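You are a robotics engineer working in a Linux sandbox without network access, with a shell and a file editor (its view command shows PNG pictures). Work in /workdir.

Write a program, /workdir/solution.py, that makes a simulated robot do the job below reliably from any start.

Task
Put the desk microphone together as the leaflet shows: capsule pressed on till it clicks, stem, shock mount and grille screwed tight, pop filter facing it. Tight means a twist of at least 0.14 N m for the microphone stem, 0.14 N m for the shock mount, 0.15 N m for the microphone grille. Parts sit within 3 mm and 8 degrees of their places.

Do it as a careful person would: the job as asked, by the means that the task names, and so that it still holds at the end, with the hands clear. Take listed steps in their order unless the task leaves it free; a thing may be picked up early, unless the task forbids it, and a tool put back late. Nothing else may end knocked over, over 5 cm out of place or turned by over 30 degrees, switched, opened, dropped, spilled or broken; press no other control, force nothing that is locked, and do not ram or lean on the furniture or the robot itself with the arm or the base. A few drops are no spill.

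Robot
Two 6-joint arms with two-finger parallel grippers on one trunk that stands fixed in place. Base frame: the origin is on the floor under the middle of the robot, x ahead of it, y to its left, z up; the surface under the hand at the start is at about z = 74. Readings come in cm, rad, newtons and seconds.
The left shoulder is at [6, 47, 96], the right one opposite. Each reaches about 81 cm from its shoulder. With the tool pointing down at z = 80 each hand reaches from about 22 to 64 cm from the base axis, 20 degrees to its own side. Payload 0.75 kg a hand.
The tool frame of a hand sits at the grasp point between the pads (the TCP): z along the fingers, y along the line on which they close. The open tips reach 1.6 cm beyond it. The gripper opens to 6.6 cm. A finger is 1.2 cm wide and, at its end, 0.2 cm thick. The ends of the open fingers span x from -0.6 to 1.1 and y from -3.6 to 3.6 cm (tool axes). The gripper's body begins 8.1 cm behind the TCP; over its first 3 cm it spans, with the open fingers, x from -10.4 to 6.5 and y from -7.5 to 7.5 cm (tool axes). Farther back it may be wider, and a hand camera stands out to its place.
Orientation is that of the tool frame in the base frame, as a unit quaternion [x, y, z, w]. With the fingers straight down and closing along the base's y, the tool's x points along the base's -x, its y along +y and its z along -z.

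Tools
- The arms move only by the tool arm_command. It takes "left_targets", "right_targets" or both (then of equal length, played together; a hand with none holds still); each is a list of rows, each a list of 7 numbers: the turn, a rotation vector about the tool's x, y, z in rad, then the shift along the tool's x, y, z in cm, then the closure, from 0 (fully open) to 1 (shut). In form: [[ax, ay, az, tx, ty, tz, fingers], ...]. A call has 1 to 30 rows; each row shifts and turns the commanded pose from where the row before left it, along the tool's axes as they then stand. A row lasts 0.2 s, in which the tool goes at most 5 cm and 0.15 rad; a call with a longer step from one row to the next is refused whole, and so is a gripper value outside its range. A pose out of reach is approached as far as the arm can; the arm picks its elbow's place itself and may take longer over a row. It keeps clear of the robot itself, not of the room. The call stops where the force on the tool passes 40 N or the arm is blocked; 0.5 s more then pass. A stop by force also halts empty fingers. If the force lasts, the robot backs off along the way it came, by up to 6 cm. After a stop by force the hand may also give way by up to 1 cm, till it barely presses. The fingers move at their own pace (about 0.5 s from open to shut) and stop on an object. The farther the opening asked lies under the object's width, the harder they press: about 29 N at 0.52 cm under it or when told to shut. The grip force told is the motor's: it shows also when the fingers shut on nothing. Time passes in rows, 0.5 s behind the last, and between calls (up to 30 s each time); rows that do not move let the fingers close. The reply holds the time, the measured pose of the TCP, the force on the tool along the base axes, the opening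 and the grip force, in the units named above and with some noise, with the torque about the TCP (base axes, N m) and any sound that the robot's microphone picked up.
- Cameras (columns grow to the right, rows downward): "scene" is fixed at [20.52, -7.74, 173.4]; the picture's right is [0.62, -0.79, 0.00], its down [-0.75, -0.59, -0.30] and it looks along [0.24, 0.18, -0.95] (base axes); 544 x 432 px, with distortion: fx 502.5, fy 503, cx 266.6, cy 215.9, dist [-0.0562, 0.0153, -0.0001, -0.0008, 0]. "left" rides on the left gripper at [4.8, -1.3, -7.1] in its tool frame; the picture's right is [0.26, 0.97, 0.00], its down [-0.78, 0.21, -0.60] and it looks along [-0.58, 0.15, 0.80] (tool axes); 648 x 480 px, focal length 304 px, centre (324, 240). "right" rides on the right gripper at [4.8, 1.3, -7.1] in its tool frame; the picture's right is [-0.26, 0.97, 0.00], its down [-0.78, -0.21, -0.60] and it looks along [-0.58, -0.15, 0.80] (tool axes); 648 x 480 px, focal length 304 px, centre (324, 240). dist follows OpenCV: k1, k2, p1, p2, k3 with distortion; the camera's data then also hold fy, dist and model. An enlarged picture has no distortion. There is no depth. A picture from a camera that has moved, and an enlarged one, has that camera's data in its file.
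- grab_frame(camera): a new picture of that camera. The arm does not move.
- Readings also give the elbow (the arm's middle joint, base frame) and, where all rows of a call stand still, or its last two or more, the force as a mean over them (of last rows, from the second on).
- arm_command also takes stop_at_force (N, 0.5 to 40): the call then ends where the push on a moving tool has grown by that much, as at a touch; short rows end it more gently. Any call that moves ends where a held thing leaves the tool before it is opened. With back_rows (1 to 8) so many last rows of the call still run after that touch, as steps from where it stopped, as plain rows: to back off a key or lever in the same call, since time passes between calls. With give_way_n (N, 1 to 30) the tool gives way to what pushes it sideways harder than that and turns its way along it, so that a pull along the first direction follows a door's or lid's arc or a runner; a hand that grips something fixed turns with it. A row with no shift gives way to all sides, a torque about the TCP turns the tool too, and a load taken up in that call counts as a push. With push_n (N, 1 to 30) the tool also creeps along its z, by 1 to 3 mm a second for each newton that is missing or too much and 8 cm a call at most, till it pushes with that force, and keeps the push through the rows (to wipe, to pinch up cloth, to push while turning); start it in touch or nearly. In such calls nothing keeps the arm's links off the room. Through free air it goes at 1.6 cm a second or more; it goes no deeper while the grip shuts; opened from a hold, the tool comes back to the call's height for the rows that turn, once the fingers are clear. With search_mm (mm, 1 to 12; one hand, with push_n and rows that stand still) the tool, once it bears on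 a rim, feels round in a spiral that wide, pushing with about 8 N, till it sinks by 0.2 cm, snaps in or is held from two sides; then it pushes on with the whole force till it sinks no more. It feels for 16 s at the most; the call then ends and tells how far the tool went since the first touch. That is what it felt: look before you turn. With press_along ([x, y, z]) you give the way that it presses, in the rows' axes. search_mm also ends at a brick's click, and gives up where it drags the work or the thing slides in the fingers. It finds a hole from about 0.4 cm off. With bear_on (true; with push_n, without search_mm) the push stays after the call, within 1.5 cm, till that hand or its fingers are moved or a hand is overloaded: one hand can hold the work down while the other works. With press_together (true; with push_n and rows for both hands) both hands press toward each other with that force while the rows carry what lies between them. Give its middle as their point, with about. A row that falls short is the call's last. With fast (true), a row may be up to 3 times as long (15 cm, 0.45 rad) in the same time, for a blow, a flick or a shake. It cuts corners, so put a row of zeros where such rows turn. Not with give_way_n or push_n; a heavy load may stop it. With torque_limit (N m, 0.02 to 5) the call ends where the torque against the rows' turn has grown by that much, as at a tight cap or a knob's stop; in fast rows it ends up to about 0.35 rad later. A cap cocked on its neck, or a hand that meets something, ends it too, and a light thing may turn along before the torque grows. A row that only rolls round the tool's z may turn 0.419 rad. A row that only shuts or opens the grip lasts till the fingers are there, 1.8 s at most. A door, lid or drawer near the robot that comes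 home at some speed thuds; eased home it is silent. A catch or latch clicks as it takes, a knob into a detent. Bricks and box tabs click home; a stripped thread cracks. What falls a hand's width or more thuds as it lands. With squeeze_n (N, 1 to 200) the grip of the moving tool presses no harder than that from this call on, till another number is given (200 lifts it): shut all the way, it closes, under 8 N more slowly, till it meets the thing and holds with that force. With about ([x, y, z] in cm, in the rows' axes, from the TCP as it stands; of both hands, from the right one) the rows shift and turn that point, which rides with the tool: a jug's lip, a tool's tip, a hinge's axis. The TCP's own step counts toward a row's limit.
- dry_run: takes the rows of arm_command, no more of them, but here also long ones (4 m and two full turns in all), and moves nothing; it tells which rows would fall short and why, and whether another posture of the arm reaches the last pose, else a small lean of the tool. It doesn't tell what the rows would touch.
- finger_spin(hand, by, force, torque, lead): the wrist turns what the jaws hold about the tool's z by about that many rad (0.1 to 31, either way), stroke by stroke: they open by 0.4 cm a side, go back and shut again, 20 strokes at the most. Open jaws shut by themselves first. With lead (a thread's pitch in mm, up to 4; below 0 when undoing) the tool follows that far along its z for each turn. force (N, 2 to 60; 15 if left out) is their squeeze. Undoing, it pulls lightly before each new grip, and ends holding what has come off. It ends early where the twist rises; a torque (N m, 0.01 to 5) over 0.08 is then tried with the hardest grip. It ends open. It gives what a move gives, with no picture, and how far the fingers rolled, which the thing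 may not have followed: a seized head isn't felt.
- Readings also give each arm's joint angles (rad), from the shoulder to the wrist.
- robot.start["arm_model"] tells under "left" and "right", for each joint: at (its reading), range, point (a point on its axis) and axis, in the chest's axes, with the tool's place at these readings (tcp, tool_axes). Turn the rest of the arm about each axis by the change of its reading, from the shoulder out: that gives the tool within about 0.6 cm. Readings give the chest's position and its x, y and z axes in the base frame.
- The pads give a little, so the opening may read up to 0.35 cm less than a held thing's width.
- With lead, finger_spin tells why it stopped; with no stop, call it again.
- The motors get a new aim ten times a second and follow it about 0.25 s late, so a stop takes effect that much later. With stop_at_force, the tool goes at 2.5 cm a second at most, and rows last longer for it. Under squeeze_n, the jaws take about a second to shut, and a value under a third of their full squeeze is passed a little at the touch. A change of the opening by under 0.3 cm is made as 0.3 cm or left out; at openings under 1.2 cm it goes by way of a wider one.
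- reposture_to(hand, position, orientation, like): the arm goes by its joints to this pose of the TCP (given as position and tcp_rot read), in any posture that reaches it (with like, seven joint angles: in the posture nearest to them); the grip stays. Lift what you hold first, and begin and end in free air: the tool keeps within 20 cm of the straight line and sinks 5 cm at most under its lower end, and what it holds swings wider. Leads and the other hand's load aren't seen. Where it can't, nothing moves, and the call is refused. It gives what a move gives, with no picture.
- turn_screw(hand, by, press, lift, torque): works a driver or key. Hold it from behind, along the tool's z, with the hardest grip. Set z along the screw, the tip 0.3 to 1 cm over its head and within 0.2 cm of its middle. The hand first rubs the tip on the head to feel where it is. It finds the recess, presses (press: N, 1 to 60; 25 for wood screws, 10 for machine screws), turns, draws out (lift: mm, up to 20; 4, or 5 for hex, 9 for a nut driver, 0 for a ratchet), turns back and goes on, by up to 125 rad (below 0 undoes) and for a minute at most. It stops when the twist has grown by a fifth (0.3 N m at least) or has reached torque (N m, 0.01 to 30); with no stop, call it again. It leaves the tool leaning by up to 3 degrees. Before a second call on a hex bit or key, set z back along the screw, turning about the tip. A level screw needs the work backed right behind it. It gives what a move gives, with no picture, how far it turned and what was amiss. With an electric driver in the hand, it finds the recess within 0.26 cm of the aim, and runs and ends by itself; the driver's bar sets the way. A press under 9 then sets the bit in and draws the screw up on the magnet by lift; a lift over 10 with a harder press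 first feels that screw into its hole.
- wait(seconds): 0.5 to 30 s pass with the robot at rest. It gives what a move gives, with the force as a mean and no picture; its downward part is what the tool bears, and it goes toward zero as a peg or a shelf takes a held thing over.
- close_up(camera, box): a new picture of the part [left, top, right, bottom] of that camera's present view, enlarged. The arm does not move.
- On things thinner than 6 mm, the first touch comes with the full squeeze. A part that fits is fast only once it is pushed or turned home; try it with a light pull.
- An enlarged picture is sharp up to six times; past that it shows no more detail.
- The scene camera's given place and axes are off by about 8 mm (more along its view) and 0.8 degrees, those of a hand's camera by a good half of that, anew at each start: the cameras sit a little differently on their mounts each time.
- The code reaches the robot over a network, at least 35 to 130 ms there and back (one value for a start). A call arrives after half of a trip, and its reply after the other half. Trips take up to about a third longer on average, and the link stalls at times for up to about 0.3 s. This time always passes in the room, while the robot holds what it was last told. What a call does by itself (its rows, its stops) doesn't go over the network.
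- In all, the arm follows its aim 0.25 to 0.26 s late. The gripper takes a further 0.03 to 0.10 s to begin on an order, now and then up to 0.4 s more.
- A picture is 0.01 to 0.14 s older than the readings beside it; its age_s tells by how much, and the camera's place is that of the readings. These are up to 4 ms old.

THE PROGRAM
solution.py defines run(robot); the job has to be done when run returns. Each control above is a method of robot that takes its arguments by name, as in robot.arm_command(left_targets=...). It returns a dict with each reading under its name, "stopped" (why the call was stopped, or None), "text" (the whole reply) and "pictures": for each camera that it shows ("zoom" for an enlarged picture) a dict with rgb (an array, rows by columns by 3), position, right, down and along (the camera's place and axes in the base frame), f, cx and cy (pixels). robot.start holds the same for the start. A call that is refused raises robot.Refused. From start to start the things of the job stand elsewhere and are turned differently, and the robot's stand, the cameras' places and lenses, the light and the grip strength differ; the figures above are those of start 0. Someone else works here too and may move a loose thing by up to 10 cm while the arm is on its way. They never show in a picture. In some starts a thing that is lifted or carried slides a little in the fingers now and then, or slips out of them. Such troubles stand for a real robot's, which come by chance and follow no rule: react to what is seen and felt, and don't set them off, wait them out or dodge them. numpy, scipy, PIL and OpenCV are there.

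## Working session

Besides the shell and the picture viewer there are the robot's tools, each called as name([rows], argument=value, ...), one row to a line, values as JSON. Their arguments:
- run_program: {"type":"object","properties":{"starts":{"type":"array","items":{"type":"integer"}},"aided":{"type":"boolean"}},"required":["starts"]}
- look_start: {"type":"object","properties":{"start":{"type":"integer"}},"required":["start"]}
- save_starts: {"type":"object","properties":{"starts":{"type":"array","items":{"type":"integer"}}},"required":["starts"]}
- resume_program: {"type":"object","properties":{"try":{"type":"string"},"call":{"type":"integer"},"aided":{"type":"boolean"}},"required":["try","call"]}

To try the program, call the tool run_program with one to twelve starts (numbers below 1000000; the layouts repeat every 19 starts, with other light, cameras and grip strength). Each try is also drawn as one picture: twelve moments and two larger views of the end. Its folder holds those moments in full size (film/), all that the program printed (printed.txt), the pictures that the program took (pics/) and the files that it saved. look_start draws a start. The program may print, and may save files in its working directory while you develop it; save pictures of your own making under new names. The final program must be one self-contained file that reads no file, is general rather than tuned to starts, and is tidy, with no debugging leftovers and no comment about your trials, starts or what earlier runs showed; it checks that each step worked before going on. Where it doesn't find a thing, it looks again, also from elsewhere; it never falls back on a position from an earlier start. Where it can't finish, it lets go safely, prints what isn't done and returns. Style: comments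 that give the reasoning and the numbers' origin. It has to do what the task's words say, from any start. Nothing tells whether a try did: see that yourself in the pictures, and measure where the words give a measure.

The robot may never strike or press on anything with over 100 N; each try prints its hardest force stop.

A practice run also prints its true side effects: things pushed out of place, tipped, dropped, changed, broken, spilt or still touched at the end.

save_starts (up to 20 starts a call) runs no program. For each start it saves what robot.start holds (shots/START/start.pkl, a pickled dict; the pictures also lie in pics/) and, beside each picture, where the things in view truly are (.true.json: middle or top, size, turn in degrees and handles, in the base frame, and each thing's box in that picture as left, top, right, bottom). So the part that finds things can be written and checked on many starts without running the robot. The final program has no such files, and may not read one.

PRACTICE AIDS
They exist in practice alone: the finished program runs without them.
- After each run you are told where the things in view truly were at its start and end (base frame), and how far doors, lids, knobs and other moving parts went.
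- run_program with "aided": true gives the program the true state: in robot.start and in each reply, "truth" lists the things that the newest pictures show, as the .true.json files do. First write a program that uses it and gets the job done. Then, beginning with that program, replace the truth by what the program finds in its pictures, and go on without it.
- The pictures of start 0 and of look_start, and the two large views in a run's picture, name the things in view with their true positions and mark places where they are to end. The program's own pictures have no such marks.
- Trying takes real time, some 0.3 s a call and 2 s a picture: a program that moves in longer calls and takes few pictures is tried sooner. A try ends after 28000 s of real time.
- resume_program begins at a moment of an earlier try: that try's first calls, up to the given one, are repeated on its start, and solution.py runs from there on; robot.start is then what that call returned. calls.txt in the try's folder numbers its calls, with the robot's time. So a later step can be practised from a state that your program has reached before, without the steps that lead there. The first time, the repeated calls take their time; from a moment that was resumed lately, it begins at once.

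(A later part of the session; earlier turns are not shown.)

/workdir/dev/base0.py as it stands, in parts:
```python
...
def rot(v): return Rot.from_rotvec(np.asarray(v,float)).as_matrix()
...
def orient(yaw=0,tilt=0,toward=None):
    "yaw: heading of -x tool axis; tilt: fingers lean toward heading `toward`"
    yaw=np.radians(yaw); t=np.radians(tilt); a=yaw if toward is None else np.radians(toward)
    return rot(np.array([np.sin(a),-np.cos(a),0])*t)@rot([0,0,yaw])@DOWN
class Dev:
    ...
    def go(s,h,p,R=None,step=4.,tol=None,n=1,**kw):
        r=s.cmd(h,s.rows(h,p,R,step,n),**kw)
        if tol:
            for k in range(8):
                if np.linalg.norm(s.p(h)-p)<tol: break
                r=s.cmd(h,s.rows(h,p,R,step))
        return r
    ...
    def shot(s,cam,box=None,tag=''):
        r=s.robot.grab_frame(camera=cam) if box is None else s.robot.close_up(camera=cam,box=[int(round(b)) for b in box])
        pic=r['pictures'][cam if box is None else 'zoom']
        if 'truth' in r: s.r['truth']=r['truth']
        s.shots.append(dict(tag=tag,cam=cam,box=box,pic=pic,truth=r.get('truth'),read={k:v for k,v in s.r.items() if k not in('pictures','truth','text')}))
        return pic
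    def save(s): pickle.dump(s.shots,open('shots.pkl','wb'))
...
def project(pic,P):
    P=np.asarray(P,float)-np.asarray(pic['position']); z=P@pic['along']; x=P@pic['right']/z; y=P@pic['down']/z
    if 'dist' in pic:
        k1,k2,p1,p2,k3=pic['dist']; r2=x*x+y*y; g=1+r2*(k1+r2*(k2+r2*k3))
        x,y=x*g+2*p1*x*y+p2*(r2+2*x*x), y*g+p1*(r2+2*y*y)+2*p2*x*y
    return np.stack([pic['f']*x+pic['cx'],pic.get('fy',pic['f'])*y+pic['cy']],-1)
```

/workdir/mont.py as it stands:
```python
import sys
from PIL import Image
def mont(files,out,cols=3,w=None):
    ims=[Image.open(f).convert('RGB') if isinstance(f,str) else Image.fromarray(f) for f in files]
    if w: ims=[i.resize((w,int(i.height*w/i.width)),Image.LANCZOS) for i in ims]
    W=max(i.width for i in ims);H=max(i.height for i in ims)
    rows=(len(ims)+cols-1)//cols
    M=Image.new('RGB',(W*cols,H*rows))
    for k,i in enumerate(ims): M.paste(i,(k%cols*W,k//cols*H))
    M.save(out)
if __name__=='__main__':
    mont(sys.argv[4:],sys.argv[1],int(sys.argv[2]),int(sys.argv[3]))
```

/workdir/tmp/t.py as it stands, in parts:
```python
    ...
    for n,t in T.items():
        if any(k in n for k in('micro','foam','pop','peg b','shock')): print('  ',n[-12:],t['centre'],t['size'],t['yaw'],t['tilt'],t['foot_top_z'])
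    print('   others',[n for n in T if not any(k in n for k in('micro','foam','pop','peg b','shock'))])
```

View /workdir/tmp/a.png

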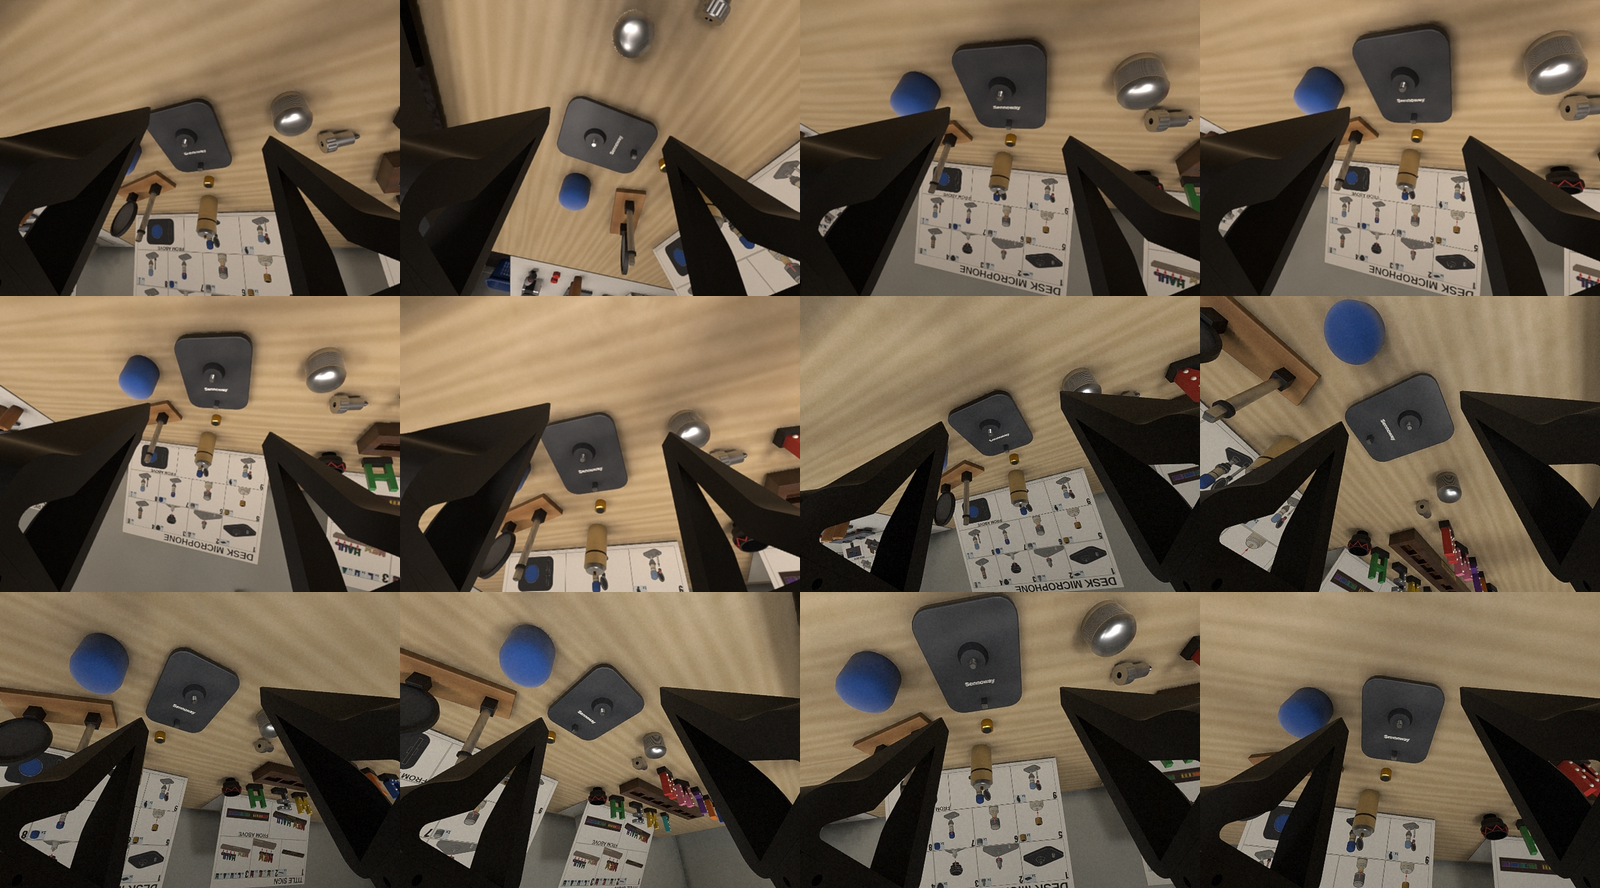

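```bash
cd /workdir; cat dev/base0.py > solution.py; cat >> solution.py <<'E'
def run(robot):
    d=Dev(robot)
    d.go('left',[25,50,110],orient(0))
    sc=d.shot('scene')
    if sc['position'][1]>40 or sc['position'][2]>150: d.go('right',[25,-50,110],orient(0))
    else: d.go('right',[25,-20,118],orient(0))
    if sc['position'][1]>40: d.go('left',[20,22,120],orient(0))
    sc=d.shot('scene')
    for t in list(d.r['truth']):
        if any(k in t['name'] for k in('micro','foam','pop','shock')) and 'leaf' not in t['name']:
            c=project(sc,t['centre']); w=48
            d.shot('scene',np.clip([c[0]-w,c[1]-w*.8,c[0]+w,c[1]+w*.8],0,[544,432,544,432]),t['name'])
    d.save()
E
cat > dev/vis0.py <<'E'
from scipy.spatial import ConvexHull
from scipy.ndimage import map_coordinates
class Solid:
    def __init__(s,V):
        s.V=np.asarray(V,float); H=ConvexHull(s.V); eq=H.equations; s.planes=np.unique(np.round(eq,5),axis=0)
        E=[];F=[]
        for i,tri in enumerate(H.simplices):
            for k,j in enumerate(H.neighbors[i]):
                if j>i and eq[i,:3]@eq[j,:3]<0.99999: E.append(np.delete(tri,k)); F.append((eq[i],eq[j]))
        s.E=s.V[np.array(E)]; s.F=np.array(F); s.crease=(s.F[:,0,:3]*s.F[:,1,:3]).sum(1)<0.8
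def lathe(prof,at=(0,0),n=32):
    a=np.arange(n)*2*np.pi/n
    return Solid([(at[0]+r*np.cos(t),at[1]+r*np.sin(t),z) for r,z in prof for t in a])
def block(hx,hy,z0,z1,at=(0,0),ch=0,chz=None):
    L=[(hx,hy,z0),(hx,hy,z1)] if not ch else [(hx,hy,z0),(hx,hy,z1-(chz or ch)),(hx-ch,hy-ch,z1)]
    return Solid([(at[0]+a*x,at[1]+b*y,z) for x,y,z in L for a in(-1,1) for b in(-1,1)])
def plate(hx,hy,r,levels):
    a=np.linspace(0,np.pi/2,7)
    return Solid([(sx*(hx-r+(r-i)*np.cos(t)),sy*(hy-r+(r-i)*np.sin(t)),z) for i,z in levels for t in a for sx in(-1,1) for sy in(-1,1)])
def hidden(solid,eye,P,margin=0.02):
    n,o=solid.planes[:,:3],solid.planes[:,3]+margin
    a=n@eye+o; b=P@n.T+o
    with np.errstate(divide='ignore',invalid='ignore'): t=a/(a-b)
    t0=np.where((a>0)&(b<0),t,0).max(1); t1=np.where((a<0)&(b>0),t,1).min(1)
    return ~((a>0)&(b>=0)).any(1)&(t0<t1)
def contour(model,eye,step):
    Ps=[];Ts=[];Os=[]
    for s in model:
        front=s.F[...,:3]@eye+s.F[...,3]>0; sil=front[:,0]!=front[:,1]; use=sil|(s.crease&front.all(1))
        A,B=s.E[use,0],s.E[use,1]; L=np.linalg.norm(B-A,axis=1); c=np.r_[0,np.cumsum(L)]
        u=np.arange(step/2,c[-1],step); k=np.searchsorted(c,u)-1
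        T=(B-A)[k]/L[k,None]; Ps.append(A[k]+T*(u-c[k])[:,None]); Ts.append(T); Os.append(sil[use][k])
    P,T,O=map(np.concatenate,(Ps,Ts,Os)); keep=np.ones(len(P),bool)
    for s in model: keep&=~hidden(s,eye,P)
    return P[keep],T[keep],O[keep]
E
```

```text
(no output)
```

run_program(starts=[2,8,0], aided=true)

```text
start 2: the program ran to its end; ended at 5 s after 13 calls; force stops 0; side effects: none; picture: runs/007_start2/film.png
truly, at the start (base frame, cm): microphone base middle [56.8, -1.0, 75.6], turned 101.0 degrees; microphone body middle [41.8, 1.7, 78.6], turned 81.0 degrees; foam windshield middle [43.0, -13.6, 76.8], turned -68.0 degrees; pop filter post middle [57.6, -13.6, 81.0], turned -86.0 degrees; pop filter middle [58.1, -22.1, 80.2], turned -86.0 degrees; microphone stem middle [51.7, 9.2, 75.2], turned 1.0 degrees; shock mount middle [57.2, 16.3, 76.2], turned 77.0 degrees; microphone capsule middle [44.0, 12.7, 74.9], turned 103.0 degrees; microphone grille middle [33.1, 13.1, 76.2], turned 176.0 degrees; red sign letter middle [42.5, 26.0, 77.6], turned -98.0 degrees; peg board middle [57.9, -18.6, 75.2], turned -86.0 degrees; pink sign letter middle [43.0, 35.5, 77.6], turned -75.0 degrees; purple sign letter middle [42.5, 45.0, 77.6], turned -102.0 degrees
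truly, at the end (base frame, cm): microphone base middle [56.8, -1.0, 75.6], turned 101.0 degrees; microphone body middle [41.8, 1.7, 78.6], turned 81.0 degrees; foam windshield middle [43.0, -13.6, 76.8], turned -68.0 degrees; pop filter post middle [57.6, -13.6, 81.0], turned -86.0 degrees; pop filter middle [58.1, -22.1, 80.2], turned -86.0 degrees; microphone stem middle [51.7, 9.2, 75.2], turned 1.0 degrees; shock mount middle [57.2, 16.3, 76.2], turned 77.0 degrees; microphone capsule middle [44.0, 12.7, 74.9], turned 103.0 degrees; microphone grille middle [33.1, 13.1, 76.2], turned 176.0 degrees; orange sign letter middle [43.0, 54.5, 77.6], turned 80.0 degrees; purple sign letter middle [42.5, 45.0, 77.6], turned -102.0 degrees; pink sign letter middle [43.0, 35.5, 77.6], turned -75.0 degrees; blue sign letter middle [42.5, 64.0, 77.6], turned -80.0 degrees; red sign letter middle [42.5, 26.0, 77.6], turned -98.0 degrees; sign rail middle [53.0, 45.0, 75.5], turned -90.0 degrees

start 8: the program ran to its end; ended at 8 s after 14 calls; force stops 0; side effects: none; picture: runs/007_start8/film.png
truly, at the start (base frame, cm): microphone base middle [59.7, 5.0, 75.6], turned 93.0 degrees; microphone body middle [65.4, -10.7, 78.6], turned 140.0 degrees; foam windshield middle [36.9, 10.3, 76.8], turned 161.0 degrees; pop filter post middle [55.0, -9.5, 81.0], turned -102.0 degrees; pop filter middle [53.2, -17.9, 80.2], turned -102.0 degrees; microphone stem middle [30.6, 22.2, 75.2], turned -166.0 degrees; shock mount middle [38.8, 21.4, 76.2], turned -73.0 degrees; microphone capsule middle [48.0, 20.4, 74.9], turned 83.0 degrees; microphone grille middle [59.9, 20.8, 76.2], turned -119.0 degrees; wooden grip middle [48.0, -56.0, 77.7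], turned -90.0 degrees; red sign letter middle [42.5, 36.0, 77.6], turned -98.0 degrees; pink sign letter middle [43.0, 45.5, 77.6], turned -75.0 degrees
truly, at the end (base frame, cm): microphone base middle [59.7, 5.0, 75.6], turned 93.0 degrees; microphone body middle [65.4, -10.7, 78.6], turned 140.0 degrees; foam windshield middle [36.9, 10.3, 76.8], turned 161.0 degrees; pop filter post middle [55.0, -9.5, 81.0], turned -102.0 degrees; pop filter middle [53.2, -17.9, 80.2], turned -102.0 degrees; microphone stem middle [30.6, 22.2, 75.2], turned -166.0 degrees; shock mount middle [38.8, 21.4, 76.2], turned -73.0 degrees; microphone capsule middle [48.0, 20.4, 74.9], turned 83.0 degrees; microphone grille middle [59.9, 20.8, 76.2], turned -119.0 degrees; wooden grip middle [48.0, -56.0, 77.7], turned -90.0 degrees

start 0: the program ran to its end; ended at 5 s after 13 calls; force stops 0; side effects: none; picture: runs/007_start0/film.png
truly, at the start (base frame, cm): microphone base middle [60.4, 10.2, 75.6], turned -82.0 degrees; microphone body middle [46.9, 16.9, 78.6], turned 103.0 degrees; foam windshield middle [41.1, -3.4, 76.8], turned -8.0 degrees; pop filter post middle [50.5, -8.5, 81.0], turned -59.0 degrees; pop filter middle [54.9, -15.7, 80.2], turned -59.0 degrees; microphone stem middle [42.7, 6.9, 75.2], turned -72.0 degrees; shock mount middle [29.6, 16.3, 76.2], turned -41.0 degrees; microphone capsule middle [48.3, 22.2, 74.9], turned 168.0 degrees; microphone grille middle [59.7, 28.1, 76.2], turned -130.0 degrees; red sign letter middle [42.5, 36.0, 77.6], turned -98.0 degrees; pink sign letter middle [43.0, 45.5, 77.6], turned -75.0 degrees; purple sign letter middle [42.5, 55.0, 77.6], turned -102.0 degrees; green sign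 letter middle [63.5, 40.0, 77.6], turned 105.0 degrees; sign rail middle [53.0, 55.0, 75.5], turned -90.0 degrees; peg board middle [53.1, -12.7, 75.2], turned -59.0 degrees; grey sign letter middle [63.0, 50.0, 77.6], turned -85.0 degrees
truly, at the end (base frame, cm): microphone base middle [60.4, 10.2, 75.6], turned -82.0 degrees; microphone body middle [46.9, 16.9, 78.6], turned 103.0 degrees; foam windshield middle [41.1, -3.4, 76.8], turned -8.0 degrees; pop filter post middle [50.5, -8.5, 81.0], turned -59.0 degrees; pop filter middle [54.9, -15.7, 80.2], turned -59.0 degrees; microphone stem middle [42.7, 6.9, 75.2], turned -72.0 degrees; shock mount middle [29.6, 16.3, 76.2], turned -41.0 degrees; microphone capsule middle [48.3, 22.2, 74.9], turned 168.0 degrees; microphone grille middle [59.7, 28.1, 76.2], turned -130.0 degrees; pink sign letter middle [43.0, 45.5, 77.6], turned -75.0 degrees; purple sign letter middle [42.5, 55.0, 77.6], turned -102.0 degrees; orange sign letter middle [43.0, 64.5, 77.6], turned 80.0 degrees; red sign letter middle [42.5, 36.0, 77.6], turned -98.0 degrees; wooden grip middle [48.0, -56.0, 77.7], turned -90.0 degrees; blue sign letter middle [42.5, 74.0, 77.6], turned -80.0 degrees; sign rail middle [53.0, 55.0, 75.5], turned -90.0 degrees
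```

```bash
cd /workdir; cat > tmp/rect.py <<'E'
import sys; exec(open('dev/base0.py').read()); sys.path.insert(0,'.')
from mont import mont
S=pickle.load(open('runs/007_start2/shots.pkl','rb'))
out=[]
for s in S:
    if not s['tag'] or 'base' in s['tag'] or s['tag']=='pop filter' or 'stem' in s['tag']: continue
    t=[t for t in s['truth'] if t['name']==s['tag']][0]; pic=s['pic']; c=np.array(t['centre']); c[2]=t['foot_top_z'][0]
    v=c-pic['position']; v[2]=0; v/=np.linalg.norm(v); u=np.array([v[1],-v[0],0])
    k=50; X,Z=np.meshgrid(np.arange(-200,200)/k,np.arange(650,-100,-1)/k)
    uv=project(pic,c+X[...,None]*u+Z[...,None]*[0,0,1.]).astype(np.float32)
    im=cv2.remap(pic['rgb'],uv[...,0],uv[...,1],cv2.INTER_LINEAR); im=(255*(im/255)**.6).astype(np.uint8)
    for z in range(-1,13): cv2.line(im,(0,650-z*k),(12,650-z*k),(255,255,0)); cv2.putText(im,str(z),(14,654-z*k),0,.4,(255,255,0))
    out.append(im)
mont(out,'tmp/a.png',6)
E
python3 tmp/rect.py
```

```text
(no output)
```

View /workdir/tmp/a.png

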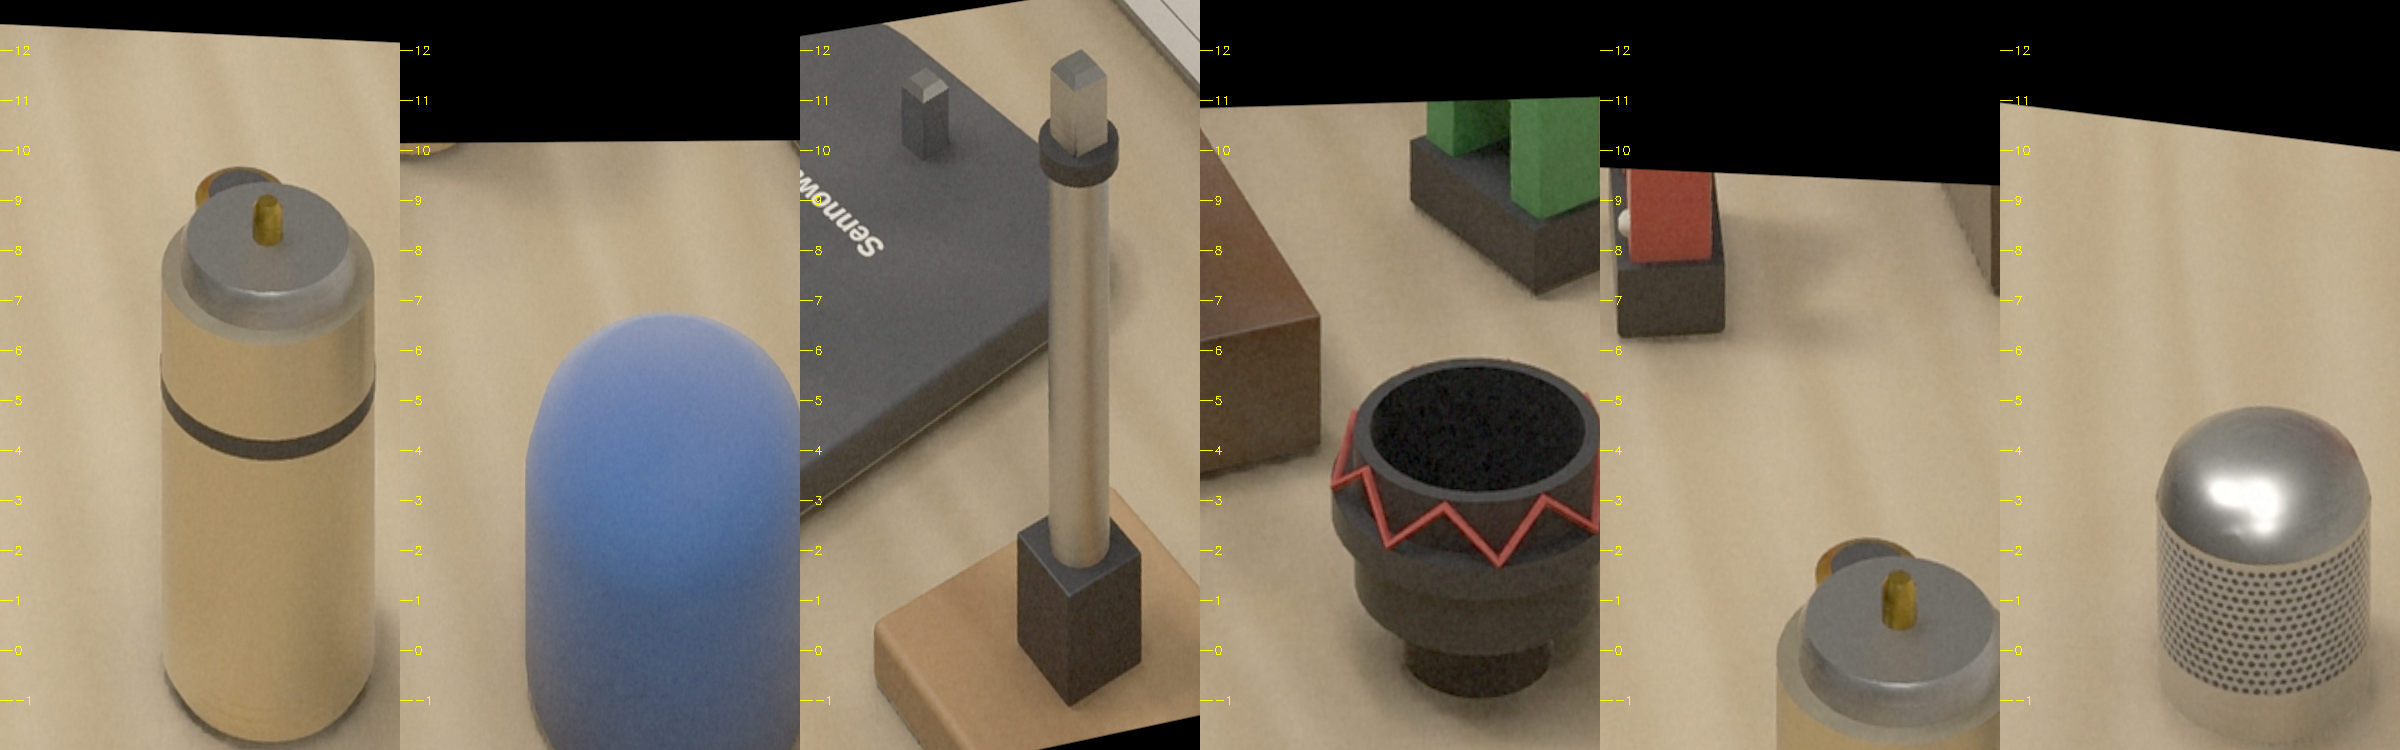

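```bash
cd /workdir; cat > tmp/geo.py <<'E'
import sys; exec(open('dev/base0.py').read()); exec(open('dev/vis0.py').read()); sys.path.insert(0,'.')
from mont import mont
from scipy.optimize import least_squares
from scipy.spatial import cKDTree
def dome(r,z0,z1,rt): 
    t=np.linspace(0,np.pi/2,7); return [(rt+(r-rt)*np.cos(a),z0+(z1-z0)*np.sin(a)) for a in t]
def ydisc(r,hy,z,n=48):
    a=np.arange(n)*2*np.pi/n; return Solid([(r*np.cos(t),y,z+r*np.sin(t)) for t in a for y in(-hy,hy)])
M={
'microphone base':(dict(rc=2.0,h=1.1,r0=1.8,r1=1.45,h1=2.2,yb=1.5,rs=.38,hp=.4,zp=2.5,yp=-5.2),lambda p:[plate(5.5,7.15,p['rc'],[(0,0),(0,p['h']-.12),(.04,p['h']-.04),(.12,p['h'])]),lathe([(p['r0'],p['h']),(p['r1'],p['h1'])],(0,p['yb'])),lathe([(p['rs'],p['h1']),(p['rs'],3.1),(p['rs']-.07,3.2)],(0,p['yb'])),block(p['hp'],p['hp'],p['h'],p['zp'],(0,p['yp']),.1,.2)]),
'microphone body':(dict(h=7.65,rn=1.75,rt=1.62,hn=8.35,rp=.3,b0=5.45,b1=5.85),lambda p:[lathe([(2.1,0),(2.1,p['b0'])]),lathe([(2.1,p['b0']),(2.1,p['b1'])]),lathe([(2.1,p['b1']),(2.1,p['h'])]),lathe([(p['rn'],p['h']),(p['rn'],p['hn']-.2),(p['rt'],p['hn'])]),lathe([(p['rp'],p['hn']),(p['rp'],8.95),(p['rp']-.1,9.15)])]),
'microphone stem':(dict(h=1.3,r=.9,h2=3.7,rs=.38),lambda p:[lathe([(1.3,0),(1.35,.05),(1.35,p['h']-.05),(1.3,p['h'])]),lathe([(p['r'],p['h']),(p['r'],p['h2'])]),lathe([(p['rs'],p['h2']),(p['rs'],4.5),(p['rs']-.07,4.6)])]),
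'shock mount':(dict(rf=1.45,h=1.2,rc=2.45,r0=2.6,r1=3.2,ri=2.15),lambda p:[lathe([(p['rf'],0),(p['rf'],p['h'])]),lathe([(p['rc'],p['h']),(p['rc'],4.4)]),lathe([(2.9,p['r0']),(2.9,p['r1'])]),lathe([(p['ri'],4.4),(p['ri'],4.41)])]),
'microphone capsule':(dict(h=1.6,rt=.9,rd=.75),lambda p:[lathe([(1.05,0),(1.05,p['h']),(p['rt'],1.79)]),lathe([(p['rd'],1.79),(p['rd'],1.8)])]),
'microphone grille':(dict(h=3.1,rt=.5),lambda p:[lathe([(2.1,0),(2.1,p['h'])]),lathe(dome(2.1,p['h'],4.4,p['rt']))]),
'foam windshield':(dict(h=3.9,rt=.8),lambda p:[lathe([(2.85,0)]+dome(2.85,p['h'],5.6,p['rt']))]),
'pop filter post':(dict(h=2.2,r=.6,c0=9.9,c1=10.3,rc=.8,hp=.4),lambda p:[block(.9,.9,0,p['h']),lathe([(p['r'],p['h']),(p['r'],p['c0'])]),lathe([(p['rc'],p['c0']),(p['rc'],p['c1'])]),block(p['hp'],p['hp'],p['c1'],11.7,(0,0),.1,.2)]),
'pop filter':(dict(h=2.2,hy=.5,ri=3.4),lambda p:[block(.9,.9,0,p['h']),ydisc(4,p['hy'],6),ydisc(p['ri'],p['hy']+.01,6)]),
}
def pose(t):
    R=rot([0,0,np.radians(t['yaw'])])@rot([0,np.radians(t['tilt']),0]); return R,np.array(t['centre'])-R[:,2]*t['size'][2]/2
def pts(model,R,o,pic,x,step):
    R=rot([0,0,x[3]])@R
    P,T,O=contour(model,R.T@(np.array(pic['position'])-o),step); P=P@R.T+o; T=T@R.T
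    uv=project(pic,P); t=project(pic,P+.01*T)-uv; t/=np.linalg.norm(t,axis=1,keepdims=True)+1e-9
    c=project(pic,o); return (uv-c)*(1+x[2])+c+x[:2],np.c_[t[:,1],-t[:,0]]
def prof(im,uv,n,R):
    d=np.arange(-R-1,R+2); out=0
    for s in(-2,0,2):
        q=uv[:,None]+n[:,None]*d[:,None]+s*np.c_[n[:,1],-n[:,0]][:,None]
        out=out+cv2.remap(im,q[...,0].astype('f4'),q[...,1].astype('f4'),cv2.INTER_LINEAR,borderMode=cv2.BORDER_REPLICATE)
    return np.linalg.norm(out[:,2:]-out[:,:-2],axis=2)/6
if __name__=='__main__':
  outs=[]
  for name in sys.argv[1:]:
    name=[k for k in M if k.endswith(name)][0]
    p,f=M[name]; V=[]
    for st in(2,8,0):
        for s in pickle.load(open(f'runs/007_start{st}/shots.pkl','rb')):
            if s['tag']==name and not(st==2 and 'capsule' in name):
                t=[t for t in s['truth'] if t['name']==name][0]; R,o=pose(t); pic=s['pic']
                im=cv2.GaussianBlur(np.sqrt(pic['rgb'].astype('f4')*255),(0,0),1.2)
                uv,n=pts(f(p),R,o,pic,np.zeros(4),.15); gx=cv2.Sobel(im,-1,1,0)/8; gy=cv2.Sobel(im,-1,0,1)/8
                best=(-1,)
                for dx in range(-90,91,2):
                  for dy in range(-90,91,2):
                    q=np.clip((uv+[dx,dy]).round().astype(int),0,[im.shape[1]-1,im.shape[0]-1])
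                    g=np.linalg.norm(gx[q[:,1],q[:,0]]*n[:,:1]+gy[q[:,1],q[:,0]]*n[:,1:],axis=1); sc=np.minimum(g,6).mean()
                    if sc>best[0]: best=(sc,dx,dy)
                V.append((R,o,pic,im,np.array([best[1],best[2],0,0.])))
    keys=list(p); x=np.r_[[p[k] for k in keys],np.concatenate([v[4] for v in V])]; nk=len(keys)
    for sig in(5,3,2,1.5):
        model=f(dict(zip(keys,x))); obs=[]
        for i,(R,o,pic,im,_) in enumerate(V):
            uv,n=pts(model,R,o,pic,x[nk+4*i:nk+4*i+4],.1); g=prof(im,uv,n,14); d=np.arange(-14,15)
            pk=(g[:,1:-1]>=g[:,2:])&(g[:,1:-1]>g[:,:-2])&(g[:,1:-1]>1.5); w=pk*np.sqrt(g[:,1:-1])*np.exp(-d[1:-1]**2/2/sig**2); k=w.argmax(1)+1; r=np.arange(len(k)); ok=w.max(1)>.3
            a,b,c=g[r,k-1],g[r,k],g[r,k+1]; e=d[k]+.5*(a-c)/(a-2*b+c-1e-9); obs.append(((uv+n*e[:,None])[ok],n[ok]))
        def res(x):
            model=f(dict(zip(keys,x))); out=[]
            for i,(R,o,pic,im,_) in enumerate(V):
                xi=x[nk+4*i:nk+4*i+4]; uv,n=pts(model,R,o,pic,xi,.03); q,m=obs[i]
                f2=lambda n:np.c_[n[:,0]**2-n[:,1]**2,2*n[:,0]*n[:,1]]*6
                j=cKDTree(np.c_[uv,f2(n)]).query(np.c_[q,f2(m)])[1]; out+= [((q-uv[j])*n[j]).sum(1)*np.sign((n[j]*m).sum(1)),[xi[2]/.01,xi[3]/.01]]
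            return np.r_[np.concatenate(out),(x[:nk]-[p[k] for k in keys])/.3]
        for it in range(3):
            r=res(x); h=np.r_[[.02]*nk,[.3,.3,.003,.005]*len(V)]; J=np.array([(res(x+np.eye(len(x))[i]*h[i])-r)/h[i] for i in range(len(x))]).T
            w=1/(1+(r/(sig/2))**2); x=x-np.linalg.solve(J.T@(J*w[:,None])+1e-6*np.eye(len(x)),J.T@(w*r))
    print(name,dict(zip(keys,np.round(x[:nk],3).tolist())),np.round(x[nk:].reshape(-1,4)[:,2:],3).tolist(),np.median(abs(r)).round(2))
    for i,(R,o,pic,im,_) in enumerate(V[:2]):
        uv,n=pts(f(dict(zip(keys,x))),R,o,pic,x[nk+4*i:nk+4*i+4],.15); o=(255*(pic['rgb']/255)**.6).astype('u1')
        for u in uv: cv2.circle(o,tuple((u*16).astype(int).tolist()),10,(255,0,0),-1,cv2.LINE_AA,4)
        c=(uv.min(0)+uv.max(0))/2; k=min(2,380/np.ptp(uv,axis=0).max()); outs.append(cv2.warpAffine(o,np.c_[np.eye(2)*k,200-k*c],(400,400)))
  mont(outs,'tmp/a.png',6)
E
time python3 tmp/geo.py base body stem mount capsule grille windshield post filter
```

```text
microphone base {'rc': 2.183, 'h': 1.114, 'r0': 1.814, 'r1': 1.406, 'h1': 2.006, 'yb': 1.628, 'rs': 0.38, 'hp': 0.419, 'zp': 2.488, 'yp': -5.008} [[0.007, -0.004], [0.001, 0.0], [-0.001, 0.01]] 0.36
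microphone body {'h': 7.748, 'rn': 1.728, 'rt': 1.609, 'hn': 8.404, 'rp': 0.281, 'b0': 5.524, 'b1': 5.914} [[0.011, -0.009], [0.003, -0.0], [0.012, 0.003]] 0.3
microphone stem {'h': 1.323, 'r': 0.932, 'h2': 3.563, 'rs': 0.342} [[0.026, 0.024], [0.018, 0.006], [0.012, 0.011]] 0.37
shock mount {'rf': 1.48, 'h': 1.468, 'rc': 2.449, 'r0': 2.806, 'r1': 3.42, 'ri': 2.139} [[0.012, 0.008], [0.012, -0.004], [0.002, 0.007]] 0.2
microphone capsule {'h': 1.702, 'rt': 0.952, 'rd': 0.75} [[0.002, 0.0], [-0.0, 0.003]] 0.24
microphone grille {'h': 3.417, 'rt': 0.366} [[0.01, 0.04], [0.008, -0.032], [0.004, 0.004]] 0.34
foam windshield {'h': 3.779, 'rt': 0.393} [[0.017, -0.002], [0.003, -0.001], [0.0, 0.015]] 0.25
pop filter post {'h': 2.16, 'r': 0.6, 'c0': 9.838, 'c1': 10.219, 'rc': 0.822, 'hp': 0.402} [[0.01, -0.019], [-0.01, 0.007], [0.001, 0.012]] 0.43
pop filter {'h': 2.055, 'hy': 0.451, 'ri': 3.473} [[0.012, -0.004], [-0.003, -0.001], [0.005, 0.011]] 0.59
real	0m43.598s
user	1m1.416s
sys	0m0.231s
```

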